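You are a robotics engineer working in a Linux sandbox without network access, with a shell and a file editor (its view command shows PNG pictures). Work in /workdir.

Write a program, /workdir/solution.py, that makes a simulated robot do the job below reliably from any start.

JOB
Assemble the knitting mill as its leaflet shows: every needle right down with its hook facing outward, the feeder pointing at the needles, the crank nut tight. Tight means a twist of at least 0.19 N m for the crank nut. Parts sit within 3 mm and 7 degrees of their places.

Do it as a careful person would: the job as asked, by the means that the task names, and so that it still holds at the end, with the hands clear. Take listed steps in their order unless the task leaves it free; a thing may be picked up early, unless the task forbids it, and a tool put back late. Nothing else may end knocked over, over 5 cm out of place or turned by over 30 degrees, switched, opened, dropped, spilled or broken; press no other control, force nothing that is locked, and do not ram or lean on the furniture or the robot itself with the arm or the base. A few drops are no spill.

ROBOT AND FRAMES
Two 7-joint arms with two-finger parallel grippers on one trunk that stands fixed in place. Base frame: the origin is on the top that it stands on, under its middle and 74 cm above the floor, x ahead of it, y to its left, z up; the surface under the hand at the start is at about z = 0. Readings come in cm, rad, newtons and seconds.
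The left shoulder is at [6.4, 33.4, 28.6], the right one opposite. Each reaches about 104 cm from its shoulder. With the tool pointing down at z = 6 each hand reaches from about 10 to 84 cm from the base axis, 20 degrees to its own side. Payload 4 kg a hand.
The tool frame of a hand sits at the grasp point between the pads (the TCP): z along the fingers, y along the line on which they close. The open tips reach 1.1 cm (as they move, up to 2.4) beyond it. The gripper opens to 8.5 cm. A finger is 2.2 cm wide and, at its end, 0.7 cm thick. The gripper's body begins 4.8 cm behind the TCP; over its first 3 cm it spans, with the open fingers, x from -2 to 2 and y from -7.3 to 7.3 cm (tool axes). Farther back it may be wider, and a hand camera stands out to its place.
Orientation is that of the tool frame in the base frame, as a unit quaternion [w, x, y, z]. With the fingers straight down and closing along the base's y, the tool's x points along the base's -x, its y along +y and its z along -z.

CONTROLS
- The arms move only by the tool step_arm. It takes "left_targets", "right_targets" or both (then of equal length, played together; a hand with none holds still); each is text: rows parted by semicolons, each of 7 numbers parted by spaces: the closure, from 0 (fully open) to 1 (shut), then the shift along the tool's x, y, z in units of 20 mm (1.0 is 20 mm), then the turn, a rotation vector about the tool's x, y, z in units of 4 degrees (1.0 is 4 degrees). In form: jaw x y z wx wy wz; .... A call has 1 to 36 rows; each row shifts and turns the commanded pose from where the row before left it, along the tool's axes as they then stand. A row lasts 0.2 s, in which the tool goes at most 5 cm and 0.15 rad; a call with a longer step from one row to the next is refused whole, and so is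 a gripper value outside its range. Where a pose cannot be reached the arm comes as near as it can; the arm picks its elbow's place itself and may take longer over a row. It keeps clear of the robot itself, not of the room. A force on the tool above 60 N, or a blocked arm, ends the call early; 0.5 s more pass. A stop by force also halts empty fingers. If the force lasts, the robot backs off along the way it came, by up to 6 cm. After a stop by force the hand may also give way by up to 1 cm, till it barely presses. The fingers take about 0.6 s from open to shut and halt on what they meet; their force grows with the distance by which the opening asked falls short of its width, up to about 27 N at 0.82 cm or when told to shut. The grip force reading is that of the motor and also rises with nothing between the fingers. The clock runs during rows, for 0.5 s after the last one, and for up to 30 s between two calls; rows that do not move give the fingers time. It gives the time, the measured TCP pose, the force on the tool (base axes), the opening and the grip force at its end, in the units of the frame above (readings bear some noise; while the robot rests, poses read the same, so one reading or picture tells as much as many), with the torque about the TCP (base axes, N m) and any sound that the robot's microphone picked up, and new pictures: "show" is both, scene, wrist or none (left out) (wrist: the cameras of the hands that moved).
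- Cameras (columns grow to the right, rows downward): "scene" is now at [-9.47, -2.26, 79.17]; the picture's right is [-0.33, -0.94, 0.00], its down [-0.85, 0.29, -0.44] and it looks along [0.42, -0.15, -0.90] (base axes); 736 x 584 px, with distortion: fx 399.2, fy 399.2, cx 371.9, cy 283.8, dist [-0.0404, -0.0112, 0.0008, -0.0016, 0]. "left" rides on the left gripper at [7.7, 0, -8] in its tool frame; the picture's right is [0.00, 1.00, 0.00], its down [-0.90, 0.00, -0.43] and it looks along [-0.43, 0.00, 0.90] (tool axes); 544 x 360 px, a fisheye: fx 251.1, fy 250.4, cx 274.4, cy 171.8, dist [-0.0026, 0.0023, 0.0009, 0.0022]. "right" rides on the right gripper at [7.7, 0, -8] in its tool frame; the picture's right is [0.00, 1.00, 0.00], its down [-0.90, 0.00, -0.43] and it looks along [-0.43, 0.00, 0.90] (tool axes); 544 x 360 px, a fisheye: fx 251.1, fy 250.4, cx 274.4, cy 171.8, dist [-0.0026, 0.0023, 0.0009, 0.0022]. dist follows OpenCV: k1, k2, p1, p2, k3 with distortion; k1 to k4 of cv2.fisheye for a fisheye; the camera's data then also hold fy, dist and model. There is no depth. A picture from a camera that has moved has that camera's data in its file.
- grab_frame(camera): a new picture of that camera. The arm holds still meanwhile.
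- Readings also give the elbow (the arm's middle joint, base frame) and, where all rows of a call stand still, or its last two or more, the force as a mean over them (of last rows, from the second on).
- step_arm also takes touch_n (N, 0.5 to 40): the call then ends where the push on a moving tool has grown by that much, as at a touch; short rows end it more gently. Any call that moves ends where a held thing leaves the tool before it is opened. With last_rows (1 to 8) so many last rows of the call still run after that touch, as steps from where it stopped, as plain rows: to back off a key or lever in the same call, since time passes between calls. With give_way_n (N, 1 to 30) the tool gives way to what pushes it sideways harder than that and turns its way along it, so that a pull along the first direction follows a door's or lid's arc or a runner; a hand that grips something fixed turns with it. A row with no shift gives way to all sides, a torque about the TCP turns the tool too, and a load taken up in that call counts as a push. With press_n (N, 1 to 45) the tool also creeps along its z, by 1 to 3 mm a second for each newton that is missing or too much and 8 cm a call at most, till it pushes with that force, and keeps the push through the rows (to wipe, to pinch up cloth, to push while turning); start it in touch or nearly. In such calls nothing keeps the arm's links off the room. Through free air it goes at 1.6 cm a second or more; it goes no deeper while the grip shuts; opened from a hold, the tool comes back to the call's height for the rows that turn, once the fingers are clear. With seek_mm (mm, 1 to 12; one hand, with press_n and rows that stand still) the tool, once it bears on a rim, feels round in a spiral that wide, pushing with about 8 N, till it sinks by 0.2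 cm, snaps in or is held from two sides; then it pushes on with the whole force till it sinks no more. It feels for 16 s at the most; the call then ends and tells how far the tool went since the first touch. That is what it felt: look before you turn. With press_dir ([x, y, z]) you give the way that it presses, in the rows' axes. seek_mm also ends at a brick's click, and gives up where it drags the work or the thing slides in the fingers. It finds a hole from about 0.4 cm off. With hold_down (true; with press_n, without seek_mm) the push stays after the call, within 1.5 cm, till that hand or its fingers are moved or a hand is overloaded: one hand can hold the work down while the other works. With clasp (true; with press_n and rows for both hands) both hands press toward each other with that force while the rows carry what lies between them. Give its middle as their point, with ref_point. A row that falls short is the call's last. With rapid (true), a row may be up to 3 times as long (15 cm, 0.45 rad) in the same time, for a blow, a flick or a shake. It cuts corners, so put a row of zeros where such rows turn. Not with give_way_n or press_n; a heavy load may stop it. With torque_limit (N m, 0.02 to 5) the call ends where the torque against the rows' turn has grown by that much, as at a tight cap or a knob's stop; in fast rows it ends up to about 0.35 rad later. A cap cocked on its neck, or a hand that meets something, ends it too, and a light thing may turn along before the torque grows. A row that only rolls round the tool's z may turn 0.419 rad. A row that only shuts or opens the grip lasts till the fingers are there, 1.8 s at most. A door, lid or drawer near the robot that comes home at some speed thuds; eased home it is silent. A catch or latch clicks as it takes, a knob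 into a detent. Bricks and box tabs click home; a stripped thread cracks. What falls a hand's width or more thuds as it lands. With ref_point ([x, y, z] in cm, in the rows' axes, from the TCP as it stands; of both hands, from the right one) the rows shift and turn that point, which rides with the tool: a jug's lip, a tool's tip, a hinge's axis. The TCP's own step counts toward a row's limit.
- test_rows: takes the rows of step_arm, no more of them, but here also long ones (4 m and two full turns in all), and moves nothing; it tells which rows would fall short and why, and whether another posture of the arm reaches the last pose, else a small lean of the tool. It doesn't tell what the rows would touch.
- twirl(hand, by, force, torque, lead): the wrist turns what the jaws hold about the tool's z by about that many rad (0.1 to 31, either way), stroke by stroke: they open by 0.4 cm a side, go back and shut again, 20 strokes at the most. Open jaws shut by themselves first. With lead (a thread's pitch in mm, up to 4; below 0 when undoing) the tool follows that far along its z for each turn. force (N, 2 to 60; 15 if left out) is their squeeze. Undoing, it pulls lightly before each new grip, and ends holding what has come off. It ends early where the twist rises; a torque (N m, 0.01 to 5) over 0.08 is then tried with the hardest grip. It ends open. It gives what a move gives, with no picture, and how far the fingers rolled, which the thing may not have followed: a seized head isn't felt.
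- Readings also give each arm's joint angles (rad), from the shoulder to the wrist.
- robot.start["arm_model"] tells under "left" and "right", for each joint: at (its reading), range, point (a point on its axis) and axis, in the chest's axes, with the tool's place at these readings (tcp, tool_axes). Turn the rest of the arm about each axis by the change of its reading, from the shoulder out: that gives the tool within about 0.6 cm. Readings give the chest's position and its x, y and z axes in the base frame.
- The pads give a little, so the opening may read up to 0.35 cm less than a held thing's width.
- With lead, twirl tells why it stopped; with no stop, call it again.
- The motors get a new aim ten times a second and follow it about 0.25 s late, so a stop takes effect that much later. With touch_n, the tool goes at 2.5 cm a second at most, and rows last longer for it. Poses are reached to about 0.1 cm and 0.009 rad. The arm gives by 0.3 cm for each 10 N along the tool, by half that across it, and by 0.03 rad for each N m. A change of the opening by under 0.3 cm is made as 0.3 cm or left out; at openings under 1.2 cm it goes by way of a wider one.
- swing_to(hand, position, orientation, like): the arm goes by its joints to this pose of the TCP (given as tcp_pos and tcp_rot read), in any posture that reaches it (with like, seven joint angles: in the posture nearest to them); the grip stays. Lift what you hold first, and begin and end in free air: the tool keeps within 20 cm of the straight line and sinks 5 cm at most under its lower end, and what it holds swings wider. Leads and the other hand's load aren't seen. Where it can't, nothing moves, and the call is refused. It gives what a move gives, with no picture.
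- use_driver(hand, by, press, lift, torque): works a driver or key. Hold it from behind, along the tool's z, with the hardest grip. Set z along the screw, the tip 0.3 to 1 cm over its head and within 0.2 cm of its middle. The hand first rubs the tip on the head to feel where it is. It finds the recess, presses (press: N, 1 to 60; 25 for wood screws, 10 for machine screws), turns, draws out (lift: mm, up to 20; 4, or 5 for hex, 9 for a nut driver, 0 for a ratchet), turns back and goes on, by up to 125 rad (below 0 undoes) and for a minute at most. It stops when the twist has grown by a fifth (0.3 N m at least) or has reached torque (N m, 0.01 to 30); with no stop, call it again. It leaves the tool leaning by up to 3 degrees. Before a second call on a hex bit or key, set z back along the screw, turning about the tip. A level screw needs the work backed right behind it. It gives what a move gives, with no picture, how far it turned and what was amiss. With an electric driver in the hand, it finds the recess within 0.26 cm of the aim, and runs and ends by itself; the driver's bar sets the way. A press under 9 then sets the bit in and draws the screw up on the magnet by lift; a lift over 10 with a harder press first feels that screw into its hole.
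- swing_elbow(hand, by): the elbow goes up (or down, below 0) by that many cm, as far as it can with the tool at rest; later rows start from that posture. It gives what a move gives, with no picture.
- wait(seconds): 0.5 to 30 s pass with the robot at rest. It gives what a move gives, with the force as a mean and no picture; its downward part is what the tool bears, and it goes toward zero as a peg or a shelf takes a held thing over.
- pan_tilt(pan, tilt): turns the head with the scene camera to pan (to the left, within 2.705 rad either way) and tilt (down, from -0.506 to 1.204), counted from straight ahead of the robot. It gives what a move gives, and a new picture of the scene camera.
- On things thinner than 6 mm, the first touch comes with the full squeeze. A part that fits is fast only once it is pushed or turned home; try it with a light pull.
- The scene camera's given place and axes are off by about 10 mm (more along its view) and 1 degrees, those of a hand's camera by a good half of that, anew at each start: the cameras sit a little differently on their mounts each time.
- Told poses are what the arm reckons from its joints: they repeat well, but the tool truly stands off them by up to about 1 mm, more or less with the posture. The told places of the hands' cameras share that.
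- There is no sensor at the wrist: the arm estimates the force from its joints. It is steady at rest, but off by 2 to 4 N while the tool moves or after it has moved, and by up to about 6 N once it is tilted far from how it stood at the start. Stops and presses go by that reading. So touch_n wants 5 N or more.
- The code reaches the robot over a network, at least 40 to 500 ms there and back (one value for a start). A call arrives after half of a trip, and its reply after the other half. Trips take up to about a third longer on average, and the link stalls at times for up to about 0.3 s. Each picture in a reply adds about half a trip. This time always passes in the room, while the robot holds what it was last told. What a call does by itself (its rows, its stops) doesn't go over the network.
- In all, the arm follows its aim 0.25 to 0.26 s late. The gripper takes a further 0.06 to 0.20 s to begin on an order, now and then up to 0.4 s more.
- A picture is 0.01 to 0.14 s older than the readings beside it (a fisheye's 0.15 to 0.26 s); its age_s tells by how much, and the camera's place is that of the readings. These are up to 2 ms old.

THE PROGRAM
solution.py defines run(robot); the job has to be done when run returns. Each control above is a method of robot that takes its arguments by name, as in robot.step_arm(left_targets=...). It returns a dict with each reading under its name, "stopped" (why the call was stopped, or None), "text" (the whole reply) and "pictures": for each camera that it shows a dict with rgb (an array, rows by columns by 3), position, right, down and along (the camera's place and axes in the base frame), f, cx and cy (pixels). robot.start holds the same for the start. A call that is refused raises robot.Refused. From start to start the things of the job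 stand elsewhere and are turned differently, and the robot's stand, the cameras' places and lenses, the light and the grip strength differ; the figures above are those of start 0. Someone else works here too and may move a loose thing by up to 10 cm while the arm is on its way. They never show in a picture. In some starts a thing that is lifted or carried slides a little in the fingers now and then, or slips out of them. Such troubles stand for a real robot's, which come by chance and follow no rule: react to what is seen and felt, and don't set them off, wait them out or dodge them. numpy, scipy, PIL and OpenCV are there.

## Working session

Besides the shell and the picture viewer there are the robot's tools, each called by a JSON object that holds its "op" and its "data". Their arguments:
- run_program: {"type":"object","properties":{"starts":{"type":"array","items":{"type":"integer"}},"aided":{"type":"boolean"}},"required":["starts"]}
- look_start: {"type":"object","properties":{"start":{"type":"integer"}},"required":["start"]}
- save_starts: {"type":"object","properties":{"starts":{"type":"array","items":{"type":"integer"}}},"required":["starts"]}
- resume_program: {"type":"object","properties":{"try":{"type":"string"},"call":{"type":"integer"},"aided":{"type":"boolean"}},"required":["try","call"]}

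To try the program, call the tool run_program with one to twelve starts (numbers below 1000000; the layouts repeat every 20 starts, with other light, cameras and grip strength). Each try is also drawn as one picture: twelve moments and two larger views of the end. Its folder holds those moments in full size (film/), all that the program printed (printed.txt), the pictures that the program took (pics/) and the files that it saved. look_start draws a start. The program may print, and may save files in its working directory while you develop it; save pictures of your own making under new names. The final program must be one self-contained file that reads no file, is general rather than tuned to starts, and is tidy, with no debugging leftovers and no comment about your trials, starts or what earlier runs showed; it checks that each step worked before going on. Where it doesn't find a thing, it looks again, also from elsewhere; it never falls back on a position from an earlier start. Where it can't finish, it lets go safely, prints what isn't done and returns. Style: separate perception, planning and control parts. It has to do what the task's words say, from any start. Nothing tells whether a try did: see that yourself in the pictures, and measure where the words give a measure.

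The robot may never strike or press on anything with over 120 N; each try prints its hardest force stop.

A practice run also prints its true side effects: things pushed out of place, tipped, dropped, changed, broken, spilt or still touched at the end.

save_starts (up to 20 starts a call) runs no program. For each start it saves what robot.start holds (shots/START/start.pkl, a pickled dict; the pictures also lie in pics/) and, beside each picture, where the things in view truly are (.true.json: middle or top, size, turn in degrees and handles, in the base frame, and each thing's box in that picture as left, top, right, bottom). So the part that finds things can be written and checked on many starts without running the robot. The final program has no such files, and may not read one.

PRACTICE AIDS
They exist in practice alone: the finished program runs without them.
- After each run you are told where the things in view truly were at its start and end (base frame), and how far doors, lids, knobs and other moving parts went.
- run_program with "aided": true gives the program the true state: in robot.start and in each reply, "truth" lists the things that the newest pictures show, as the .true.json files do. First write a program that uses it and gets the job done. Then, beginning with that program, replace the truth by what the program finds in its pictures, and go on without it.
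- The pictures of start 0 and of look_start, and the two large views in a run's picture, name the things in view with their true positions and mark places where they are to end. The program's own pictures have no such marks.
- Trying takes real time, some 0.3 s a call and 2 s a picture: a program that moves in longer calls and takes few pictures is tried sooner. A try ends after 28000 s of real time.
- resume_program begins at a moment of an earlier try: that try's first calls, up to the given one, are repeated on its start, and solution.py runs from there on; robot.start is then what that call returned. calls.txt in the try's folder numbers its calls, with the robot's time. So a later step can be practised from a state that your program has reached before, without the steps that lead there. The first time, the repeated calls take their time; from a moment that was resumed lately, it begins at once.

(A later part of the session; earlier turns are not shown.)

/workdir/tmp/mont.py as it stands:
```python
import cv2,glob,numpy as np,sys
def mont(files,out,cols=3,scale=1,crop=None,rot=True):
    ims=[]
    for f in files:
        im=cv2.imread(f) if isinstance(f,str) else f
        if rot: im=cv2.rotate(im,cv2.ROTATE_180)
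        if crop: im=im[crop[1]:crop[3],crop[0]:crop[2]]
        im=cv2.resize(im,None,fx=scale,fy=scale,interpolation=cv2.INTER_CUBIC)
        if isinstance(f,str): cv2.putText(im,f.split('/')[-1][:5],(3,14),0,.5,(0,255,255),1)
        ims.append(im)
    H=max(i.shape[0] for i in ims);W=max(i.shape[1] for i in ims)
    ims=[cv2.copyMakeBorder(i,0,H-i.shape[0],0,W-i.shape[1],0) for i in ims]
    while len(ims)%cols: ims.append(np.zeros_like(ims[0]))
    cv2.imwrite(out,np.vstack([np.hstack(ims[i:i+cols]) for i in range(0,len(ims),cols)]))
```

```bash
cd /workdir && cat src/c_perception.py
```

```text
# ======================================================================================
# Perception
# ======================================================================================

Fit = namedtuple("Fit", "place quality count")

# Hue from, hue to, least and greatest saturation, least brightness.
COLOURS = {"teal": (165, 200, 0.36, 1.0, 0.07), "pink": (322, 357, 0.24, 0.8, 0.12),
           "red": (355, 375, 0.5, 1.0, 0.15), "brass": (30, 56, 0.58, 1.0, 0.13),
           "wood": (26, 54, 0.23, 0.6, 0.25), "cream": (0, 360, 0.0, 0.24, 0.68)}

# How far a fit may go from its guess: along x, y, z in cm, about x, y, z in degrees.
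FREE = (1.0, 1.0, 1.0, 8.0, 8.0, 15.0)
LEVEL = (1.0, 1.0, 0.3, 0.02, 0.02, 15.0)
FLAT = (1.0, 1.0, 0.01, 0.02, 0.02, 15.0)


def told_camera(picture):
    return from_axes([picture[key] for key in ("right", "down", "along")], picture["position"])


def unhidden(points, eye, bodies, margin=-0.03):
    """Which points an eye can see past the bodies."""
    shown = np.ones(len(points), bool)
    for part, place in bodies:
        back = inverse(place)
        shown[shown] = ~part.hides(apply(back, points[shown]), apply(back, eye), margin)
    return shown


class View:
    """A picture with its camera's pose and, for a hand camera, the fingers in front of it."""

    def __init__(self, picture, camera, own_fingers=None):
        self.picture, self.camera, self.fingers = picture, camera, own_fingers
        self.rgb = np.ascontiguousarray(picture["rgb"], np.float32) / 255
        self.light = self.rgb ** 2.2
        self.fisheye = picture["model"] == "fisheye"
        self.focal = np.array([picture["f"], picture["fy"]])
        self.centre = np.array([picture["cx"], picture["cy"]])

    @property
    def tool(self):
        return self.fingers.place

    @property
    def eye(self):
        return self.camera[:3, 3]

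    def scale(self, point):
        """Pixels to the cm at a point."""
        return self.focal[0] / np.linalg.norm(point - self.eye)

    def project(self, points):
        local, k = apply(inverse(self.camera), points), self.picture["dist"]
        if self.fisheye:
            off_axis = np.maximum(np.linalg.norm(local[..., :2], axis=-1, keepdims=True), 1e-9)
            angle = np.arctan2(off_axis, local[..., 2:])
            flat = local[..., :2] / off_axis * angle * np.polyval([*k[::-1], 1], angle ** 2)
        else:
            flat = local[..., :2] / np.maximum(local[..., 2:], 1e-6)
            spread = np.minimum((flat ** 2).sum(-1, keepdims=True), 2)
            flat = flat * np.polyval([k[4], k[1], k[0], 1], spread)
        return self.centre + self.focal * flat

    def gradients(self, points):
        """How the points' pixels change as they move along x, y and z."""
        pixels = self.project(points)
        return np.stack([self.project(points + step) - pixels for step in np.eye(3) / 100], -1) * 100

    def ray(self, pixel):
        flat = (np.asarray(pixel) - self.centre) / self.focal
        angle = max(np.linalg.norm(flat), 1e-9)
        forward = angle / np.tan(angle) if self.fisheye else 1.0
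        return self.camera[:3, :3] @ unit([*flat, forward])

    def shows(self, points, bodies):
        """Which points lie in the picture with none of the bodies, nor the hand, in front."""
        pixels = self.project(points)
        shown = np.all((pixels > 8) & (pixels < np.array(self.rgb.shape[1::-1]) - 9), axis=1)
        shown &= np.linalg.norm((pixels - self.centre) / self.focal, axis=1) < 1.03
        if self.fingers:
            shown[shown] = unhidden(points[shown], self.eye, [self.fingers], 0.12)
        shown[shown] = unhidden(points[shown], self.eye, bodies)
        return shown

    def edges(self, part, place, others):
        """The visible edges of a part: points in its frame and their directions."""
        spacing = 3.5 / self.scale(apply(place, part.middle))
        local, along = part.edges(apply(inverse(place), self.eye), spacing)
        shown = self.shows(apply(place, local), [Body(part, place), *others])
        return local[shown], along[shown]

    def normals(self, place, local, along):
        """The pixels of edge points and the directions across the edges there."""
        pixels = self.project(apply(place, local))
        ahead = self.project(apply(place, local + along / 100))
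        return pixels, unit(ahead - pixels)[:, ::-1] * [1, -1]

    @cached_property
    def hsv(self):
        return cv2.cvtColor(cv2.GaussianBlur(self.rgb, (0, 0), 0.6), cv2.COLOR_RGB2HSV)

    def mask(self, colour):
        first, last, least, greatest, darkest = COLOURS[colour]
        hue, saturation, value = cv2.split(self.hsv)
        if colour == "cream":
            darkest *= np.percentile(value, 99)
        return (((hue - first) % 360 <= last - first) & (saturation >= least)
                & (saturation <= greatest) & (value > darkest))

    @cached_property
    def structure(self):
        soft = cv2.GaussianBlur(self.rgb, (0, 0), 0.9)
        across, down = (cv2.Sobel(soft, -1, *order) / 8 for order in ((1, 0), (0, 1)))
        return np.dstack([(a * b).sum(2) for a, b in ((across, across), (across, down), (down, down))])

    def edginess(self, pixels, normals):
        """From 0 to 1, how much the picture looks like edges with these normals at the pixels."""
        xx, xy, yy = cv2.split(cv2.remap(self.structure, pixels.astype(np.float32), None,
                                         cv2.INTER_LINEAR))
        x, y = normals.T.astype(np.float32)
        across = np.maximum(xx * x * x + 2 * xy * x * y + yy * y * y, 0)
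        strength = np.maximum(np.sqrt(across) - 1.5 * np.sqrt(np.maximum(xx + yy - across, 0)), 0)
        return strength / (strength + 0.025)

    def edge_offsets(self, pixels, normals, reach):
        """How far along their normals the picture's edges lie from the pixels (nan for none).
        Only in linear light does the steepest place lie on the true edge."""
        steps = np.arange(-reach - 1.5, reach + 1.51, 0.25)
        line = pixels[:, None] + steps[None, :, None] * normals[:, None]
        aside = 0.7 * normals[:, None, ::-1] * [1, -1]
        profile = sum(cv2.remap(self.light, (line + side).astype(np.float32), None, cv2.INTER_CUBIC)
                      for side in (aside, -aside)) / 2
        slope = 4 * np.linalg.norm(gaussian_filter1d(profile, 2.4, 1, 1, mode="nearest"), axis=2)
        contrast = slope / np.sqrt(np.maximum(profile.mean(2), 0) + 0.01)
        before, middle, after = slope[:, :-2], slope[:, 1:-1], slope[:, 2:]
        peaks = (middle >= after) & (middle > before) & (contrast[:, 1:-1] > 0.022)
        nearness = np.exp(-0.5 * (steps[1:-1] / reach) ** 2) * (np.abs(steps[1:-1]) <= reach)
        merit = peaks * np.sqrt(contrast[:, 1:-1]) * nearness
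        best = np.arange(len(pixels)), merit.argmax(1)
        bend = np.minimum(before[best] - 2 * middle[best] + after[best], -1e-9)
        offsets = steps[1:-1][best[1]] + 0.125 * (before[best] - after[best]) / bend
        return np.where(merit[best] > 0, offsets, np.nan)


def fit(view, part, guess, others, slack=FLAT, axes=None, focus=None, reaches=(4, 2.5, 1.5, 1.5)):
    """Moves a part until its edges lie on those in the picture. The slack is given along and
    about axes, by default the robot's at the part's middle. Edges near a focus count most. The
    quality is the share of the visible edge points that then lie on an edge."""
    axes = pose(apply(guess, part.middle)) if axes is None else axes
    stiffness = np.diag((0.8 / np.array(slack)) ** 2)
    step, place = np.zeros(6), guess
    for round_, reach in enumerate(reaches):
        if round_ in (0, 2):
            local, along = view.edges(part, place, others)
        if len(local) < 6:
            return Fit(guess, 0.0, len(local))
        offsets = view.edge_offsets(*view.normals(place, local, along), reach)
        seen = np.isfinite(offsets)
        offsets, points = offsets[seen], apply(place, local[seen])
        normals = view.normals(place, local[seen], along[seen])[1]
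        pull = np.einsum("ni,nij->nj", normals, view.gradients(points)) @ axes[:3, :3]
        slopes = np.c_[pull, np.radians(np.cross(apply(inverse(axes), points), pull))]
        weights = 1 if focus is None else 1 / (1 + ((points - focus) ** 2).sum(1) / 16)
        change = np.zeros(6)
        for scale in np.geomspace(reach, reach / 4, 8):
            weighted = slopes.T * weights / (1 + ((offsets - slopes @ change) / scale) ** 2)
            change = np.linalg.solve(weighted @ slopes + stiffness,
                                     weighted @ offsets - stiffness @ step)
        step = step + change
        place = axes @ twist(step) @ inverse(axes) @ guess
    return Fit(place, np.sum(np.abs(offsets - slopes @ change) < 0.7) / len(local), len(local))


def search(view, part, places, others, radius):
    """The place, within a radius of one of these, that best matches the edges in the picture, and
    its score."""
    scale = view.scale(apply(places[0], part.middle))
    ticks = np.linspace(-radius, radius, 2 * int(np.ceil(radius * scale / 1.6)) + 1)
    grid = np.array([xy for xy in product(ticks, ticks) if np.hypot(*xy) <= radius * 1.01])
    best = places[0], 0.0
    for place in places:
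        local, along = view.edges(part, place, others)
        if len(local) < 6:
            continue
        sparse = slice(None, None, 1 + len(local) // 200)
        local, along = local[sparse], along[sparse]
        pixels, normals = view.normals(place, local, along)
        moves = view.gradients(apply(place, local))[:, :, :2]
        spots = pixels + (grid @ moves.reshape(-1, 2).T).reshape(len(grid), -1, 2)
        scores = view.edginess(spots, normals).sum(1) / (len(local) + 5)
        if scores.max() > best[1]:
            best = shift(*grid[scores.argmax()]) @ place, scores.max()
    return best


def swivelled(part, place, rotation):
    """A place turned about the part's middle."""
    middle = apply(place, part.middle)
    return pose(middle) @ rotation @ pose(-middle) @ place


def spun(part, place, yaws):
    return [swivelled(part, place, turn(z=yaw)) for yaw in yaws]


def yaws_to_try(view, part, place):
    step = np.degrees(3.5 / (part.radius * view.scale(apply(place, part.middle))))
    return wrap(np.arange(0, max(part.period, 1), np.clip(step, 3, 15)), max(part.period, 1))


def colour_share(view, part, place, others):
    """The share of the part's visible bulk that has its colour in the picture."""
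    eye = apply(inverse(place), view.eye)
    hidden = [solid.hides(part.bulk, eye, -0.03) for solid in part.solids[1:] if solid.top > 5]
    points = apply(place, part.bulk[~np.any(hidden, axis=0)] if hidden else part.bulk)
    columns, rows = np.round(view.project(points[view.shows(points, others)])).astype(int).T
    return view.mask(part.colour)[rows, columns].sum() / max(len(rows), 1)


class Scene:
    """Where the base and the other things are believed to be."""

    def __init__(self):
        self.base = None
        self.things = {}

    def fixtures(self):
        if self.base is None:
            return {}
        fixed = {part.name: Body(part, self.base) for part in (TABLE, BOARD, STOPS, BASE)}
        return {**fixed, LEAFLET.name: Body(LEAFLET, self.base @ LEAFLET_PLACE)}

    def __getitem__(self, name):
        return {**self.fixtures(), **self.things}[name]

    def note(self, name, part, place):
        """Takes in a new measurement. If the board has been shifted, all on it went along."""
        if part is not BASE:
            self.things[name] = Body(part, place)
            return
        if self.base is not None and distance(self.base, place) > 0.6:
            moved = place @ inverse(self.base)
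            self.things = {key: Body(body.part, moved @ body.place)
                           for key, body in self.things.items()}
        self.base = place

    def bodies(self, *without):
        known = {**self.fixtures(), **self.things}
        return [body for name, body in known.items() if name not in without]

    def screens(self, *without):
        """The bodies that can hide something from a camera."""
        return self.bodies(TABLE.name, BOARD.name, *without)

    def admits(self, point, eye):
        """Whether a point is over the table, and not a picture on the leaflet."""
        if self.base is None:
            return True
        return (TABLE.solids[0].outline.depth(apply(inverse(self.base), point)[:2]) > 0
                and unhidden(point[None], eye, [self[LEAFLET.name]])[0])

    def settled(self, part, place):
        """A part's place once it is laid flat on what is under it."""
        axis = np.abs(place[2, :3]).argmax()
        upward = place[:3, axis] * np.sign(place[2, axis])
        place = swivelled(part, place, turn(*np.degrees(np.cross(upward, UP))))
        floor = self.floor(apply(place, part.bulk.mean(0)), part.name)
        return raised(place, floor - apply(place, part.cloud)[:, 2].min())

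    def floor(self, point, *without):
        """The height of the flat top under a point."""
        tops = [place[2, 3] + part.solids[0].top for part, place in self.bodies(*without)
                if part is TABLE or part in (BOARD, BASE, RACK)
                and part.solids[0].outline.depth(apply(inverse(place), point)[:2]) > 0]
        return max(tops, default=BOARD_TOP)


def leans(place):
    return np.abs(place[2, :3]).max() < np.cos(np.radians(4))


def merit(found):
    return found.quality * found.count / (found.count + 10)


def guesses(view, part, scene, name):
    """Rough places for a part, from the patches of its colour that have about its size."""
    mask = cv2.morphologyEx(view.mask(part.colour).astype(np.uint8), cv2.MORPH_CLOSE, np.ones((3, 3)))
    _, _, stats, centres = cv2.connectedComponentsWithStats(mask)
    core = part.bulk.mean(0)
    rise = core[2] - part.cloud[:, 2].min()
    for centre, area in zip(centres[1:], stats[1:, cv2.CC_STAT_AREA]):
        ray = view.ray(centre)
        if area < 12 or ray[2] > -0.3:
            continue
        middle = view.eye + ray * (BOARD_TOP + rise - view.eye[2]) / ray[2]
        middle += ray * (scene.floor(middle, name) + rise - middle[2]) / ray[2]
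        guess = pose(middle - core)
        outline = cv2.convexHull(view.project(apply(guess, part.bulk)).astype(np.float32))
        if 0.12 < area / cv2.contourArea(outline) < 2.8 and scene.admits(middle, view.eye):
            yield guess


def squared(view, place, others, slack):
    """Fits the cylinder. Its slots repeat every 30 degrees, its square hole only every 90."""
    place = fit(view, CYLINDER, place, others, slack).place
    return max((fit(view, CYLINDER, place @ turn(z=yaw), others, slack, reaches=(1.5,))
                for yaw in (0, 30, -30)), key=merit)


def measure_round(view, part, guess, others, radius):
    """Fits the ring or the cylinder, which may lean on something: first the rims, then the turn."""
    rims = TUBE if part is CYLINDER else part
    tilts = [turn(z=heading) @ turn(x=tilt) @ turn(z=-heading)
             for tilt, step in ((0, 360), (9, 45), (18, 30)) for heading in range(0, 360, step)]
    starts = [search(view, rims, [swivelled(part, guess, tilt)], others, radius) for tilt in tilts]
    starts.sort(key=lambda start: -start[1])
    found = max((fit(view, rims, place, others, FREE, reaches=(6, 4, 2.5, 1.5, 1.5))
                 for place, _ in starts[:4]), key=merit)
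    if part is CYLINDER:
        turns = [found.place @ turn(z=yaw) for yaw in range(0, 30, 2)]
        found = squared(view, search(view, part, turns, others, 0.2)[0], others, FREE)
    return found


def measure(view, part, guess, others, radius):
    """Fits a part that lies within a radius of the guess, turned any way."""
    if part in (RING, CYLINDER):
        return measure_round(view, part, guess, others, radius)
    guess, _ = search(view, part, spun(part, guess, yaws_to_try(view, part, guess)), others, radius)
    return fit(view, part, guess, others, LEVEL)


def find(view, part, scene, name=None):
    """All places in the picture where the part may be, the best first."""
    name = name or part.name
    others = scene.screens(name)
    fits = [measure(view, part, guess, others, 0.8 + 0.25 * part.radius)
            for guess in guesses(view, part, scene, name)]
    return sorted((found for found in fits if found.quality > 0.3
                   and colour_share(view, part, found.place, others) > 0.4
                   and room([Body(part, found.place)], others) > -0.45),
                  key=merit, reverse=True)


def track(view, scene, name, radius, others=(), focus=None):
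    """Fits a known thing again near where it was."""
    part, guess = scene[name]
    others = [*scene.screens(name), *others]
    guess, _ = search(view, part, [guess], others, radius)
    return fit(view, part, guess, others, FLAT, focus=focus)


def refit(view, scene, name, guess):
    """Fits a loose part from close by. It is taken to lie flat unless leaning fits clearly better."""
    part, others = scene[name].part, scene.screens(name)
    yaws = (0, -3, 3, -6, 6) if part.period else (0,)
    fits = []
    for place, slack in ((scene.settled(part, guess), FLAT), (guess, FREE)):
        place, _ = search(view, part, spun(part, place, yaws), others, 1.0)
        fits.append(squared(view, place, others, slack) if part is CYLINDER
                    else fit(view, part, place, others, slack))
    flat, free = fits
    differs = leans(free.place) or distance(free.place, flat.place) > 0.6
    return free if differs and free.quality > flat.quality + 0.05 else flat


def rod_end(view, part, place):
    """The lower end of a held rod's near face: the point in its frame, and its row. That is the
    first step in colour on the way down from the fingers."""
    shaft = part.solids[0]
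    facing = np.argmax(shaft.outline.normals @ apply(inverse(place), view.eye)[:2])
    middle = shaft.outline.normals[facing] * shaft.outline.offsets[facing]
    heights = np.arange(2.5, -3.0, -0.025)
    line = view.project(apply(place, at_height(np.tile(middle, (len(heights), 1)), heights)))
    lines = line + np.array([-2, 0, 2])[:, None, None] * [1, 0]
    profile = cv2.remap(view.light, lines.astype(np.float32), None, cv2.INTER_CUBIC).mean(0)
    stride = np.linalg.norm(np.diff(line, axis=0), axis=1).mean()
    slope = np.linalg.norm(gaussian_filter1d(profile, 0.7 / stride, 0, 1, mode="nearest"), axis=1)
    contrast = slope / stride / np.sqrt(np.maximum(profile.mean(1), 0) + 0.01)
    steps = [index for index in find_peaks(slope)[0] if contrast[index] > 0.05]
    return np.r_[middle, shaft.bottom], line[steps[0], 1] if steps and stride > 0.03 else None


def held(view, load, contact):
    """Fits the part between the fingers. It may have slid down the pads or pivoted on them."""
    part, axes, place = load.part, view.tool @ contact, view.tool @ load.place

    def pivoted(angle):
        return axes @ turn(y=angle) @ inverse(axes) @ place

    if part in RODS:
        end, row = rod_end(view, part, place)
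        if row is not None:
            choices = [(0, pivoted(angle)) for angle in np.arange(-1.5, 1.6, 0.1)]
            choices += [(0.7, place @ shift(z=-slide)) for slide in np.arange(-1.5, 2.5, 0.05)]
            place = min(choices, key=lambda choice: choice[0]
                        + abs(view.project(apply(choice[1], end))[1] - row))[1]
        return fit(view, part, place, [], (0.01, 0.05, 0.01, 0.7, 0.05, 0.3), axes)
    slack = (0.1, 0.05, 0.05, 0.7, 1.0, 5.0 if part in (RING, CYLINDER) else 1.0)
    choices = [(0.12, fit(view, part, place, [], slack, axes))]
    if choices[0][1].quality < 0.8:
        choices += [(-0.05 * slide - 0.005 * abs(angle),
                     fit(view, part, raised(pivoted(angle), -slide), [], slack, axes))
                    for slide, angle in product((0, 0.2, 0.4, 0.6, 0.9), (0, -4, 4, -8, 8))]
    return max(choices, key=lambda choice: choice[0] + choice[1].quality)[1]


def sight_base(view, guess):
    """Fits the base in the picture of a camera that is only roughly known."""
    starts = [search(view, BASE, spun(BASE, raised(guess, rise), (0, -3, 3)), [], 3.5)[0]
              for rise in (0, -1, 1)]
    fits = []
    for place in starts:
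        for _ in range(2):
            found = fit(view, BASE, place, [Body(STOPS, place)], FREE, reaches=(7, 4, 2.5, 1.5, 1.5))
            place = found.place
        fits.append(found)
    return max(fits, key=merit)


def camera_mount(views, sightings, mount):
    """Where a camera sits on its hand, and where the base stands, from fits of the base in views
    with the hand turned in different ways. The base's known height fixes the camera's."""
    relative = [inverse(view.camera) @ place for view, place in zip(views, sightings)]

    def unpack(x):
        return mount @ twist(x[:6]), pose((x[6], x[7], BOARD_TOP + BASE_HEIGHT), x[8])

    def misfit(x):
        new_mount, base = unpack(x)
        errors = [untwist(inverse(base) @ view.tool @ new_mount @ seen) / ([0.04] * 3 + [0.25] * 3)
                  for view, seen in zip(views, relative)]
        return np.r_[np.ravel(errors), x[:6] / ([0.6] * 3 + [0.7] * 3)]

    first = [0] * 6 + [*sightings[0][:2, 3], yaw_of(sightings[0])]
    result = least_squares(misfit, first, loss="soft_l1")
    return *unpack(result.x), np.abs(result.fun).max()
```

```bash
cd /workdir && cat src/d_planning.py src/e_control.py src/f_cell.py
```

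```text
# ======================================================================================
# Planning
# ======================================================================================

Grasp = namedtuple("Grasp", "tool contact width effort")
Plan = namedtuple("Plan", "cost arm grasp seat")
# Zones are the bounds of the room and then the robot's own body, all drawn generously.
Obstacles = namedtuple("Obstacles", "things zones")

TAKING_GAP = 1.2
RELEASING_GAP = 0.62


class Chain:
    """An arm's joints."""

    def __init__(self, model, chest):
        self.rest, self.limits = np.array(model["at"]), np.array(model["range"])
        self.points = apply(chest, model["point"])
        self.axes = unit(np.array(model["axis"]) @ chest[:3, :3].T)
        self.tool = chest @ from_axes(model["tool_axes"], model["tcp"])
        self.shoulder = self.points[1]

    def forward(self, joints):
        """The tool's pose, and a point on each joint's axis with its direction."""
        rotation, offset, points, axes = np.eye(3), np.zeros(3), [], []
        for point, axis, angle in zip(self.points, self.axes, joints - self.rest):
            points.append(rotation @ point + offset)
            axes.append(rotation @ axis)
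            rotation = rotation @ cv2.Rodrigues(angle * axis)[0]
            offset = points[-1] - rotation @ point
        moved = pose(offset)
        moved[:3, :3] = rotation
        return moved @ self.tool, np.array(points), np.array(axes)

    def upright(self, tool):
        """Joint angles with the elbow on top that come roughly to a pose."""
        joints = np.array([0, 0.4, 0, 1.6, 0, 1.14, 0])
        _, points, axes = self.forward(joints)
        now, then = points[5] - points[0], apply(tool, [0, 0, -31]) - points[0]
        joints[0] = np.arctan2(np.cross(now, then)[2], now[:2] @ then[:2]) * axes[0, 2]
        joints[6] = np.radians(yaw_of(tool @ inverse(self.forward(joints)[0]))) * axes[6, 2]
        return joints

    def solve(self, tool, near=None):
        """Joint angles for a pose: near given ones, else with the elbow on top. None if there are
        none well within the joints' ranges."""
        joints = self.upright(tool) if near is None else np.array(near, float)
        free = [0, 1, 3, 4, 5, 6] if near is None else list(range(7))
        for _ in range(20):
            frame, points, axes = self.forward(joints)
            rotation = cv2.Rodrigues(tool[:3, :3] @ frame[:3, :3].T)[0].ravel()
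            error = np.r_[tool[:3, 3] - frame[:3, 3], 30 * rotation]
            if np.abs(error).max() < 0.05:
                joints = wrap(joints, 2 * np.pi)
                return joints if self.spare(joints).min() > 0.05 else None
            slopes = np.c_[np.cross(axes, frame[:3, 3] - points), 30 * axes].T[:, free]
            step = slopes.T @ np.linalg.solve(slopes @ slopes.T + np.eye(6), error)
            joints[free] += step * min(1.0, 0.6 / np.abs(step).max())
        return None

    def spare(self, joints):
        return np.minimum(joints - self.limits[:, 0], self.limits[:, 1] - joints)

    def forearm(self, joints):
        return link(*self.forward(joints)[1][[3, 5]])

    def bodies(self, joints, opening):
        tool, points, _ = self.forward(joints)
        return [*hand(tool, opening), link(points[1], points[3]), self.forearm(joints)]


def strain(arm, tool, opening, obstacles):
    """How awkward it is to bring the hand straight down to a pose (inf if it can't be done), and
    the joint angles there."""
    joints = arm.chain.solve(tool)
    if joints is None or arm.chain.solve(raised(tool, 8), joints) is None:
        return np.inf, joints
    least = np.inf
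    for rise in (0, 2.5, 7):
        tips, wrist = hand(raised(tool, rise), opening)
        least = min(least, room([wrist], obstacles.things), room([tips, wrist], obstacles.zones))
        if least < 0.8 or room([tips], obstacles.things) < 0.06:
            return np.inf, joints
    tightness = np.maximum(1 - arm.chain.spare(joints) / 0.25, 0).sum()
    reach = np.linalg.norm(tool[:2, 3] - arm.chain.shoulder[:2])
    return tightness + max(3 - least, 0) + reach / 30 + max(reach - 55, 0) / 3, joints


def grasps(pinches, leans):
    """The tool's poses in a part's frame that hold it."""
    for grip, flip, lean in product(pinches, (0, 180), leans):
        contact = grip.frame @ turn(z=flip) @ turn(y=lean)
        bite = (grip.bite - 1.1 * abs(np.sin(np.radians(lean)))) / np.cos(np.radians(lean))
        tool = contact @ shift(z=bite - tip_reach(grip.width))
        yield Grasp(tool, contact, grip.width, grip.effort + abs(lean) / 8)


def best_plan(body, seats, options):
    """The easiest way to take a body to one of the seats. Each option is an arm with a grasp, the
    cost of choosing them and what is in that arm's way."""
    best = Plan(np.inf, None, None, None)
    order = sorted(range(len(seats)), key=lambda index: angle_between(body.place, seats[index]))
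    for effort, arm, grasp, obstacles in sorted(options, key=lambda option: option[0]):
        if effort + 1.5 >= best.cost:
            break
        around = Obstacles([*obstacles.things, body], obstacles.zones)
        cost, before = strain(arm, body.place @ grasp.tool, grasp.width + TAKING_GAP, around)
        for index in order:
            if effort + cost + 0.8 + angle_between(body.place, seats[index]) / 150 >= best.cost:
                break
            more, after = strain(arm, seats[index] @ grasp.tool, grasp.width + RELEASING_GAP, obstacles)
            if more < np.inf:
                total = effort + cost + more + np.abs(after - before).max() / 2.6
                best = min(best, Plan(total, arm, grasp, index), key=lambda plan: plan.cost)
    return best if best.arm else None


def carried(tool, opening, load):
    return hand(tool, opening) + ([Body(load.part, tool @ load.place)] if load else [])


def crossing(arm, target, obstacles):
    """The poses above the hand and above the target between which the joints can swing freely,
    and the joint angles at the second; None if there is no such height."""
    now = carried(arm.aim, arm.opening, arm.load)
    margins = [1.2] * len(obstacles.things) + [min(1.2, room(now, [zone]) - 0.5)
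                                               for zone in obstacles.zones]

    def free(joints):
        bodies = carried(arm.chain.forward(joints)[0], arm.opening, arm.load)
        return (all(room(bodies, [obstacle]) > margin
                    for obstacle, margin in zip(obstacles.things + obstacles.zones, margins))
                and room([arm.chain.forearm(joints)], obstacles.zones[:1]) > -1)

    for band in [(height, np.inf) for height in (0, *range(12, 37, 3))] + [(21, 21)]:
        ends = [raised(end, np.clip(end[2, 3], *band) - end[2, 3]) for end in (arm.aim, target)]
        first, last = arm.chain.solve(ends[0], arm.joints), arm.chain.solve(ends[1])
        first = arm.joints if first is None and distance(ends[0], arm.aim) < 0.1 else first
        if first is None or last is None:
            continue
        path = list(np.linspace(first, last, 3 + int(np.abs(last - first).max() / 0.1)))
        if all(map(free, path[::4] + path[2::4] + path[1::2])):
            return *ends, last
    return None


def looking_at(point, yaw, away):
    """The tool's pose, pointing down, whose camera has a point in clear view from so far away."""
    return pose(point, yaw) @ DOWN @ shift(0.26 * away - 7.7, 0, 8 - 0.97 * away)


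def vantage(arm, point, away, obstacles):
    """A pose from which the arm can look at a point, with the least turn of its joints."""
    choices = []
    for yaw in range(0, 360, 45):
        tool = looking_at(point, yaw, away)
        joints = arm.chain.solve(tool)
        if joints is not None and room(hand(tool, arm.opening), obstacles.things + obstacles.zones) > 2:
            choices.append((np.abs(joints - arm.joints).max(), yaw, tool))
    return min(choices)[2] if choices else None


def circuit(arm, point, away, obstacles):
    """Three poses, a quarter turn apart, from which the arm can look at a point."""
    stations = {}
    for yaw in range(0, 360, 30):
        tool = looking_at(point, yaw, away)
        joints = arm.chain.solve(tool)
        if joints is not None and room(hand(tool, arm.opening), obstacles.things + obstacles.zones) > 2:
            stations[yaw] = tool, joints
    choices = []
    for first, way in product(stations, (90, -90)):
        yaws = [(first + index * way) % 360 for index in range(3)]
        if all(yaw in stations for yaw in yaws):
            path = [arm.joints] + [stations[yaw][1] for yaw in yaws]
            choices.append((np.abs(np.diff(path, axis=0)).max(1).sum(), yaws))
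    return [stations[yaw][0] for yaw in min(choices)[1]] if choices else []


def hover(arm, goal, host, focus, clearance, obstacles):
    """The pose near a goal from which the camera sees enough of the host, around a focus, past
    the held part. It lies at least the clearance above the goal."""
    marks = apply(host.place, host.part.edges(apply(inverse(host.place), focus + 20 * UP), 0.25)[0])
    marks = marks[np.argsort(np.linalg.norm(marks - focus, axis=1))[:150]]
    backward = unit(-goal[:3, 0] * [1, 1, 0])
    choices = []
    for back, rise in product((0, 2.5, 5, 8), (0, 2, 5)):
        tool = pose(back * backward) @ raised(goal, clearance + rise)
        bodies = carried(tool, arm.opening, arm.load)
        if back and (room(bodies, obstacles.things + obstacles.zones) < 0.6
                     or arm.chain.solve(tool) is None):
            continue
        eye = (tool @ arm.mount)[:3, 3]
        open_view = unhidden(marks, eye, obstacles.things)
        share = unhidden(marks[open_view], eye, bodies[::2], 0.1).sum() / max(open_view.sum(), 1)
        choices.append((10 * max(0.7 - share, 0) + (back + rise) / 10, back, rise, tool))
    return min(choices)[3]


# ======================================================================================
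# Control
# ======================================================================================

OPENINGS = (0, 0.85, 1.31, 1.73, 2.53, 3.4, 4.23, 5.91, 8.5)
CLOSURES = (1, 0.9, 0.85, 0.8, 0.7, 0.6, 0.5, 0.3, 0)
GIVE = 0.03  # cm for each newton along the tool


class Setback(Exception):
    """Something went wrong that another try may mend."""


class Arm:
    """One arm. Rows are steps from the commanded pose, so that pose is kept here as the aim."""

    def __init__(self, robot, side):
        start = robot.start
        self.robot, self.side, self.reading = robot, side, start
        chest = from_axes(start["chest axes"], start["chest position"])
        self.chain = Chain(start["arm_model"][side], chest)
        self.told_mount = inverse(self.chain.tool) @ told_camera(start["pictures"][side])
        self.mount = self.told_mount
        self.aim = self.measured
        self.closure = np.interp(self.opening, OPENINGS, CLOSURES)
        self.load, self.contact, self.width = None, None, 0.0

    def read(self, name):
        return np.array(self.reading[f"{self.side}_{name}"], float)

    @property
    def measured(self):
        frame = pose(self.read("tcp_pos"))
        frame[:3, :3] = Rotation.from_quat(np.roll(self.read("tcp_rot"), -1)).as_matrix()
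        return frame

    @property
    def joints(self):
        return self.read("joint angles")

    @property
    def opening(self):
        return max(float(self.read("opening")), 0.0)

    def look(self):
        picture = self.robot.grab_frame(camera=self.side)["pictures"][self.side]
        tool = told_camera(picture) @ inverse(self.told_mount)
        tool[:3, 3] = self.read("tcp_pos")
        return View(picture, tool @ self.mount, hand(tool, self.opening)[0])

    def call(self, method, **arguments):
        """Runs a control, and notices when the load is gone. Returns why it stopped, if it did."""
        try:
            self.reading = method(**arguments)
        except self.robot.Refused as refusal:
            raise Setback(f"the {self.side} arm refused a move: {refusal}") from None
        stopped = self.reading["stopped"] or ""
        if self.load and ("left the tool" in stopped or self.opening < self.width - 0.4):
            name, self.load, self.aim = self.load.part.name, None, self.measured
            raise Setback(f"the {name} slipped out of the fingers")
        return stopped

    def play(self, steps, **options):
        rows = [[self.closure, *step[:3] / 2, *step[3:] / 4] for step in steps]
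        text = "; ".join(" ".join(f"{value:.5f}" for value in row) for row in rows)
        return self.call(self.robot.step_arm, **{f"{self.side}_targets": text}, **options)

    def follow(self, target, stride, **options):
        """Goes straight toward a pose. Returns whether a touch ended it."""
        start, change = self.aim, untwist(inverse(self.aim) @ target)
        count = 1 + int(max(np.linalg.norm(change[:3]) / stride, np.linalg.norm(change[3:]) / 6))
        path = [start @ twist(change * share) for share in np.linspace(0, 1, count + 1)]
        steps = [untwist(inverse(a) @ b) for a, b in zip(path, path[1:])] + [np.zeros(6)]
        for first in range(0, len(steps), 36):
            stopped = self.play(steps[first:first + 36], **options)
            if "as much as was asked" in stopped:
                gone = untwist(inverse(start) @ self.measured)[:3]
                self.aim = start @ twist(change * (gone @ change[:3]) / (change[:3] @ change[:3] + 1e-9))
                return True
            if stopped:
                self.aim = self.measured
                raise Setback(f"the {self.side} arm {stopped}")
        self.aim = target
        return False

    def move(self, target):
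        """Goes straight through free air. A miss shows that the aim was not what it was taken for."""
        for _ in range(2):
            if distance(self.aim, target) < 0.02 and angle_between(self.aim, target) < 0.2:
                return
            self.follow(target, 2.0 if self.load else 3.0)
            miss = self.measured[:3, 3] - target[:3, 3]
            self.aim = pose(np.where(np.abs(miss) > 0.14, miss, 0)) @ target
            if angle_between(self.measured, target) > 1.2:
                self.aim = self.measured
            elif distance(self.aim, target) < 0.4:
                return
        raise Setback(f"the {self.side} arm fell short of a pose")

    def feel(self, target, stride=0.5, force=8):
        """Goes slowly toward a pose. Returns whether it met something on the way."""
        return self.follow(target, stride, touch_n=force)

    def swing(self, target, joints):
        quaternion = np.roll(Rotation.from_matrix(target[:3, :3]).as_quat(), 1)
        stopped = self.call(self.robot.swing_to, hand=self.side, position=target[:3, 3].tolist(),
                            orientation=quaternion.tolist(), like=joints.tolist())
        self.aim = target
        if stopped or distance(self.measured, target) > 0.5:
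            self.aim = self.measured
            raise Setback(f"the {self.side} arm did not finish a swing: {stopped}")

    def raise_elbow(self):
        self.call(self.robot.swing_elbow, hand=self.side, by=12)

    def press(self, force, depth):
        """Sinks straight down, by about this depth, until it pushes with the force."""
        for _ in range(3):
            before = self.measured[2, 3]
            self.push(force, 5 + int(4 * depth))
            if self.read("force")[2] > force - 4 or before - self.measured[2, 3] < 0.1:
                return
            depth = 1

    def push(self, force, rows, **options):
        stopped = self.play([np.zeros(6)] * rows, press_n=force,
                            press_dir=(-self.aim[2, :3]).tolist(), **options)
        basis = self.measured if stopped else self.aim
        self.aim = raised(basis, self.measured[2, 3] - GIVE * self.read("force")[2] - basis[2, 3])

    def seek(self):
        """Feels round on a rim for the hole."""
        self.push(10, 4, seek_mm=3)

    def open_to(self, width):
        self.load = None
        self.closure = np.interp(width, OPENINGS, CLOSURES)
        if abs(self.opening - width) > 0.2:
            self.play([np.zeros(6)])

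    def take(self, part, place, grasp):
        """Shuts the fingers on a part. The load and the pads' contact are kept in the tool frame."""
        self.closure = 1.0
        self.play([np.zeros(6)])
        if not -0.35 < self.opening - grasp.width < 0.45:
            self.open_to(max(grasp.width + TAKING_GAP, self.opening + RELEASING_GAP))
            raise Setback(f"the fingers did not close on the {part.name}")
        miss = twist(untwist(inverse(self.measured) @ place @ grasp.tool) * [1, 0, 1, 0, 1, 0])
        self.load, self.width = Body(part, miss @ inverse(grasp.tool)), self.opening
        self.contact = self.load.place @ grasp.contact

    def screw(self, torque, lead):
        """Turns what is between the fingers clockwise for a while. Returns whether it is tight."""
        stopped = self.call(self.robot.twirl, hand=self.side, by=9, torque=torque, lead=lead)
        self.aim, self.closure = self.measured, np.interp(self.opening, OPENINGS, CLOSURES)
        if "nothing" in stopped:
            raise Setback("the fingers lost the nut")
        return "torque asked" in stopped


class Cell:
    """Both arms in the room: one works while the other waits beside the board."""

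    def __init__(self, robot):
        self.robot, self.scene = robot, Scene()
        self.arms = [Arm(robot, side) for side in ("left", "right")]

    def other(self, arm):
        return self.arms[arm is self.arms[0]]

    def working(self):
        return max(self.arms, key=lambda arm: distance(arm.aim, self.berth(arm)))

    def berth(self, arm):
        side = 1 if arm.side == "left" else -1
        return pose(apply(self.scene.base, (6, 49 * side, 21)), 180) @ DOWN

    def obstacles(self, arm, *without, parked=False):
        other = self.other(arm)
        joints = other.chain.solve(self.berth(other)) if parked else other.joints
        zones = [Body(BOUNDS, self.scene.base), Body(TRUNK, np.eye(4))]
        return Obstacles(self.scene.bodies(*without), zones + other.chain.bodies(joints, other.opening))

    def travel(self, arm, target):
        """Goes up, across and down to a pose."""
        route = crossing(arm, target, self.obstacles(arm))
        if route is None:
            raise Setback(f"the {arm.side} arm has no free way")
        start, end, joints = route
        arm.move(start)
        if distance(start, end) > 10 or np.abs(joints - arm.joints).max() > 0.4:
            arm.swing(end, joints)
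        if end[2, 3] - target[2, 3] > 1:
            arm.move(raised(target, min(end[2, 3] - target[2, 3], 5)))
            if arm.feel(target):
                raise Setback(f"the {arm.side} hand met something on its way down")
        arm.move(target)

    def withdraw(self, arm):
        """Brings the elbow up, away from the wall, and the hand back from under the shelf."""
        arm.raise_elbow()
        target = arm.aim.copy()
        target[:3, 3] = np.minimum(target[:3, 3], self.scene.base[:3, 3] + (9, np.inf, 22))
        arm.move(target)

    def park(self, arm):
        if distance(arm.aim, self.berth(arm)) > 3:
            self.travel(arm, self.berth(arm))

    def engage(self, arm):
        self.park(self.other(arm))

    def look_at(self, arm, point, away):
        tool = vantage(arm, point, away, self.obstacles(arm))
        if tool is None:
            raise Setback(f"the {arm.side} arm cannot get a view")
        self.travel(arm, tool)
        return arm.look()
```

```bash
cd /workdir && cat tmp/dev.py tmp/debug_addon.py build.py lg tmp/ed.py
```

```text
import sys,glob,json,pickle,time
sys.path.insert(0,'/workdir/tmp')
for _f in sorted(glob.glob('/workdir/src/[a-z]_*.py')): exec(compile(open(_f).read(),_f,'exec'))
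from mont import mont
np.set_printoptions(precision=2,suppress=True,linewidth=160)
MOUNT=from_axes([[0,1,0],[-.9026,0,-.4305],[-.4305,0,.9026]],[7.7,0,-8])
PARTS={p.name:p for p in list(globals().values()) if isinstance(p,Part) and p is not MAST_IN_HOLDER}; PARTS['MIH']=MAST_IN_HOLDER
def load_pic(f):
    c=json.load(open(f.replace('.png','.json'))); c['rgb']=cv2.imread(f)[...,::-1]; return c
def load_view(f,corr=np.eye(4),opening=8.5):
    c=load_pic(f); cam=told_camera(c)
    return View(c,cam@corr,hand(cam@inverse(MOUNT),opening)[0] if c['model']=='fisheye' else None)
class Run:
    def __init__(s,r):
        s.dir=glob.glob(f'/workdir/runs/{r}*')[0]; d=pickle.load(open(s.dir+'/debug.pkl','rb')); s.fits,s.ck=d['fits'],d['ck']
        s.views={v['pic']:v for v in s.fits if v['kind']=='view'}
        s.files=sorted(f for f in glob.glob(s.dir+'/pics/*.png') if not f.split('/')[-1].startswith('000_'))
    def file(s,pic):
        v=s.views[pic]
        for f in s.files:
            if v['side'] in f.split('/')[-1]:
                c=json.load(open(f.replace('.png','.json')))
                if abs(np.linalg.norm(np.array(c['position'])-v['tool'][:3,3])-11.1)<.4 and np.linalg.norm(np.array(c['position'])-(v['tool']@MOUNT)[:3,3])<.2:
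                    yield f
    def view(s,pic):
        v=s.views[pic]; k=sorted(s.views).index(pic); hand_files=[f for f in s.files if 'scene' not in f.split('/')[-1]]
        f=hand_files[k-len(s.views)]
        return View(load_pic(f),v['camera'],hand(v['tool'],v['opening'])[0])
    def scene(s,pic):
        v=s.views[pic]; sc=Scene(); sc.base=v['base']; sc.things={n:Body(PARTS[p],x) for n,(p,x) in v['things'].items()}; return sc
    def load(s,pic):
        v=s.views[pic]; return Body(PARTS[v['load'][0]],v['load'][1]),v['contact']
    def draw(s,pic,zoom=2,box=None):
        view=s.view(pic); sc=s.scene(pic); last={}
        for f in s.fits:
            if f['kind']!='view' and f['pic']==pic: last[f['part']]=f
        items=[]
        for n,f in last.items():
            o=[b for b in sc.screens() if b.part is not UNSEEN and not (b.part.name==PARTS[n].name and distance(b.place,f['place'])<2)]+[Body(PARTS[m],g['place']) for m,g in last.items() if g['kind']=='held' and m!=n]
            items.append((PARTS[n],f['place'],[] if f['kind']=='held' else o))
        im=overlay(view,items,zoom)
        if box: im=im[box[1]*zoom:box[3]*zoom,box[0]*zoom:box[2]*zoom].copy()
        cv2.putText(im,str(pic),(3,14),0,.5,(0,255,255),1); return im
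def overlay(view,items,zoom=2,box=None):
    im=cv2.resize(np.ascontiguousarray(view.picture['rgb'][...,::-1]),None,fx=zoom,fy=zoom,interpolation=cv2.INTER_CUBIC); allp=[]
    for part,place,others in items:
        l,a=view.edges(part,place,others)
        if not len(l): continue
        p,n=view.normals(place,l,a); o=view.edge_offsets(p,n,1.5); allp.append(p)
        for u,e in zip(p,o): cv2.circle(im,tuple(np.round((u+.5)*zoom-.5).astype(int)),1,(0,255,0) if abs(e)<.7 else (0,0,255) if np.isfinite(e) else (255,0,255),-1)
    if box and allp:
        p=np.vstack(allp); c=(p.min(0)+p.max(0))/2*zoom
        im=cv2.getRectSubPix(im,(box,box),tuple(np.round(c)+.5))
    return im
def show(p): return '(%.2f %.2f %.2f yaw %.1f tilt %.1f)'%(*p[:3,3],yaw_of(p),tilt_of(p))
def truth(s):
    T={}
    for c in ('scene','left','right'):
        for t in json.load(open(f'/workdir/shots/{s}/pics/000_{c}.true.json'))['things']: T.setdefault(t['name'],t)
    m=T['feeder mast']['centre']; T['disc']=np.array([m[0]-13.9,m[1]-3,4.3]); return T
def zoomed(r,pic,point,rad=40,z=6,draw=True,g=.7):
    v=r.view(pic); c=np.round(v.project(np.array([point]))[0]).astype(int); c=np.clip(c,rad,[544-rad,360-rad])
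    box=(c[0]-rad,c[1]-rad,c[0]+rad,c[1]+rad)
    if draw: im=r.draw(pic,z,box)
    else: im=cv2.resize(np.ascontiguousarray(v.picture['rgb'][box[1]:box[3],box[0]:box[2],::-1]),None,fx=z,fy=z,interpolation=cv2.INTER_CUBIC)
    return (255*(im/255.)**g).astype(np.uint8)


# ---------------------------------------------------------------- development only
import pickle as _pk, base64 as _b64, time as _time, traceback as _tb
_RESUME = None
_STOP_AFTER = 99
_LOG = []; _FITS = []; _CK = {}
_S = {'call': 0, 'pic': 0, 'depth': 0, 'time': 0.0}
def _show(p): return '(%.2f %.2f %.2f y%.1f t%.1f)' % (*p[:3, 3], yaw_of(p), tilt_of(p))
def _v(v, n=2): return '[' + ' '.join(f'{x:.{n}f}' for x in v) + ']'
def _log(s): _LOG.append(f"{_S['call']:4d} {_S['time']:6.1f} {s}")
class _Proxy:
    def __init__(s, r): s._r = r; s.start = r.start; s.Refused = r.Refused
    def __getattr__(s, name):
        f = getattr(s._r, name)
        def g(**k):
            try: r = f(**k)
            except s._r.Refused as e:
                _S['call'] += 1; _log(f'   . {name} REFUSED {e}'); raise
            _S['call'] += 1; _S['time'] = r.get('time', _S['time'])
            side = k.get('hand') or k.get('camera') or ('left' if 'left_targets' in k else 'right')
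            if name in ('grab_frame', 'pan_tilt'): _S['pic'] += 1; _log(f"   . pic {_S['pic']} {side}")
            else:
                o = {a: b for a, b in k.items() if a in ('touch_n', 'press_n', 'seek_mm', 'by', 'torque')}
                snd = [l for l in r['text'].split('\n') if 'sound' in l.lower() or 'microphone' in l.lower() or 'rolled' in l]
                _log(f"   . {name[:5]} {side[0]} {o or ''} {_v(r[side+'_tcp_pos'])} F{_v(r[side+'_force'],0)} op{r[side+'_opening']} {(r['stopped'] or '')[:70]} {snd or ''}")
            return r
        return g
def _body(b): return (b.part.name if b.part is not MAST_IN_HOLDER else 'MIH', b.place)
_PARTS = {p.name: p for p in list(globals().values()) if isinstance(p, Part) and p is not MAST_IN_HOLDER}; _PARTS['MIH'] = MAST_IN_HOLDER
_View_init = View.__init__
def _vi(s, *a, **k): _View_init(s, *a, **k); s.index = _S['pic']
View.__init__ = _vi
_look = Arm.look
def _lk(s):
    v = _look(s); job = _S['job']
    _FITS.append(dict(kind='view', pic=v.index, call=_S['call'], side=s.side, camera=v.camera, tool=v.tool, opening=s.opening, base=job.scene.base,
                      things={n: _body(b) for n, b in job.scene.things.items()}, load=_body(s.load) if s.load else None, contact=s.contact))
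    return v
Arm.look = _lk
def _wrap_fit(name):
    f = globals()[name]
    def g(view, *a, **k):
        _S['depth'] += 1; t = _time.process_time()
        try: r = f(view, *a, **k)
        finally: _S['depth'] -= 1
        if _S['depth'] == 0:
            if name == 'track': part, guess = a[0][a[1]]
            elif name == 'refit': part, guess = a[0][a[1]].part, a[2]
            elif name == 'sight_base': part, guess = BASE, a[0]
            elif name == 'held': part, guess = a[0].part, view.tool @ a[0].place
            elif name == 'fit': part, guess = a[0], a[1]
            else: part, guess = a[0], None
            for x in (r if isinstance(r, list) else [r]):
                d = ''
                if guess is not None:
                    ax = view.tool @ a[1] if name == 'held' else pose(guess[:3, 3])
                    d = 'd' + _v(untwist(inverse(ax) @ x.place @ inverse(guess) @ ax))
                _log(f' {name} p{view.index} {part.name} q{x.quality:.2f} n{x.count} {_show(x.place)} {d} {_time.process_time()-t:.1f}s')
                _FITS.append(dict(kind=name, pic=view.index, part=_body(Body(part, x.place))[0], place=x.place, guess=guess, q=x.quality))
            if isinstance(r, list) and not r and view.index > 8: _log(f' {name} p{view.index} {part.name} none')
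        return r
    globals()[name] = g
for _n in _WRAPPED if '_WRAPPED' in globals() else ('fit', 'track', 'held', 'find', 'refit', 'sight_base', 'find_fallen'):
    if _n in globals(): _wrap_fit(_n)
_cm = camera_mount
def camera_mount(v, s, m):
    r = _cm(v, s, m); _log(f' mount d{_v(untwist(inverse(m) @ r[0]))} base {_show(r[1])} misfit {r[2]:.1f}'); return r
_plan = Assembly.plan
def _pl(s, name, step, *a, **k):
    t = _time.process_time(); r = _plan(s, name, step, *a, **k); tool = s.scene[name].place @ r[1].tool
    _log(f'plan {name} {r[0].side} w{r[1].width} lean{180-tilt_of(tool):.0f} at {_v(tool[:3,3],1)} cam{_v(tool[:2,0],1)} to {r[2].host.name} {_v(r[3][:2,3],0)} seat{yaw_of(r[3]):.0f} {_time.process_time()-t:.1f}s'); return r
Assembly.plan = _pl
_SB = Setback.__init__
def _sb(s, *a): _SB(s, *a); _log(f'SETBACK {a[0]}')
Setback.__init__ = _sb
def _state(job):
    seats = {n: [(i, j) for i, st in enumerate(STEPS) for j, x in enumerate(st.seats) if x is seat][0] for n, seat in job.fitted.items()}
    return dict(S={k: _S[k] for k in ('call', 'pic', 'time')}, base=job.scene.base, things={n: _body(b) for n, b in job.scene.things.items()}, fitted=seats, taken=set(job.taken),
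                start=_S['start'], arms=[dict(mount=a.mount, aim=a.aim, closure=a.closure, width=a.width, contact=a.contact, load=_body(a.load) if a.load else None) for a in job.arms])
_mount = Assembly.mount
class _Stop(BaseException): pass
def _mt(s, step):
    _CK[_S['call']] = _state(s); _log(f'== CHECKPOINT step {len(s.fitted)} {step.part.name}')
    if len(s.fitted) >= _STOP_AFTER: raise _Stop()
    return _mount(s, step)
Assembly.mount = _mt
_rec = Assembly.recover
def _rc(s, *a):
    _CK[_S['call']] = _state(s); _log('== CHECKPOINT recover'); return _rec(s, *a)
Assembly.recover = _rc
_init = Assembly.__init__
def _in(s, robot):
    _S['job'] = s; now = robot.start
    if _RESUME:
        st = _pk.loads(_b64.b64decode(_RESUME)); robot.start = st['start']
    _S['start'] = {k: v for k, v in robot.start.items() if k != 'pictures'}
    _S['start']['pictures'] = {c: {k: v for k, v in p.items() if k != 'rgb'} for c, p in robot.start['pictures'].items()}
    _init(s, robot)
    if _RESUME:
        _S.update(st['S']); s.scene.base = st['base']; s.scene.things = {n: Body(_PARTS[p], x) for n, (p, x) in st['things'].items()}
        s.fitted = {n: STEPS[i].seats[j] for n, (i, j) in st['fitted'].items()}
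        for a, d in zip(s.arms, st['arms']):
            a.__dict__.update(d); a.reading = now
            if a.load: a.load = Body(_PARTS[a.load[0]], a.load[1])
        s.survey = lambda: None; s.taken = st.get('taken', set(s.fitted))
Assembly.__init__ = _in
_run = run
def run(robot):
    t = _time.time()
    try: _run(_Proxy(robot))
    except _Stop: pass
    except Exception: e = _tb.format_exc(); _log(e); print(e[-120:])
    finally:
        _CK[_S['call']] = _state(_S['job'])
        _log(f'END wall {_time.time()-t:.0f}s cpu {_time.process_time():.0f}s')
        open('log.txt', 'w').write('\n'.join(_LOG) + '\n'); _pk.dump(dict(fits=_FITS, ck=_CK), open('debug.pkl', 'wb'))
        print(_LOG[-1], 'fitted', len(_S['job'].fitted), 'setbacks', sum('SETBACK' in l for l in _LOG))
"""build.py [final] [stop=N] [resume=RUN:CALL] [extra=file]"""
import sys,glob,pickle,base64
a=dict((x.split('=')+[1])[:2] for x in sys.argv[1:])
s=''.join(open(f).read() for f in sorted(glob.glob('/workdir/src/[a-z]_*.py')))
if 'final' not in a:
    d=open('/workdir/tmp/debug_addon.py').read()
    if 'stop' in a: d=d.replace('_STOP_AFTER = 99','_STOP_AFTER = '+a['stop'])
    if 'resume' in a:
        r,c=a['resume'].split(':'); f=glob.glob(f'/workdir/runs/{r}*/debug.pkl')[0]
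        d=d.replace('_RESUME = None','_RESUME = '+repr(base64.b64encode(pickle.dumps(pickle.load(open(f,'rb'))['ck'][int(c)]))))
    if 'extra' in a: d+=open(a['extra']).read()
    s+=d
compile(s,'solution.py','exec'); open('/workdir/solution.py','w').write(s); print(len(s.splitlines()),'lines')
#!/bin/bash
# lg RUN [from to] [all]
f=$(ls -d /workdir/runs/$1*)/log.txt
awk -v a=${2:-0} -v b=${3:-99999} '$1 ~ /^[0-9]+$/ && $1>=a && $1<=b' $f | { if [ -z "$4" ]; then grep -v '   \. '; else grep -v '   \. pic'; fi; } | sed -E 's/^ *([0-9]+) +[0-9.]+ +/\1 /; s/ 0\.[0-9]s$//; s/-0\.00/0/g; s/ 0\.00/ 0/g; s/\[0\.00/[0/; s/([ [-])0\./\1./g; s/needle cylinder/cyl/; s/stopped by a touch: the push grew by as much as was asked/TOUCH/' | cut -c1-${W:-150}
def sub(p,*pairs):
    s=open(p).read()
    for a,b in pairs:
        assert a in s,(p,a); s=s.replace(a,b)
    open(p,'w').write(s)
def between(p,a,b,new):
    s=open(p).read(); i=s.index(a); j=s.index(b,i) if b else len(s); open(p,'w').write(s[:i]+new+s[j:])
A,B,C,D,E,F,G=[__import__('glob').glob('/workdir/src/%s_*.py'%k)[0] for k in 'abcdefg']
```

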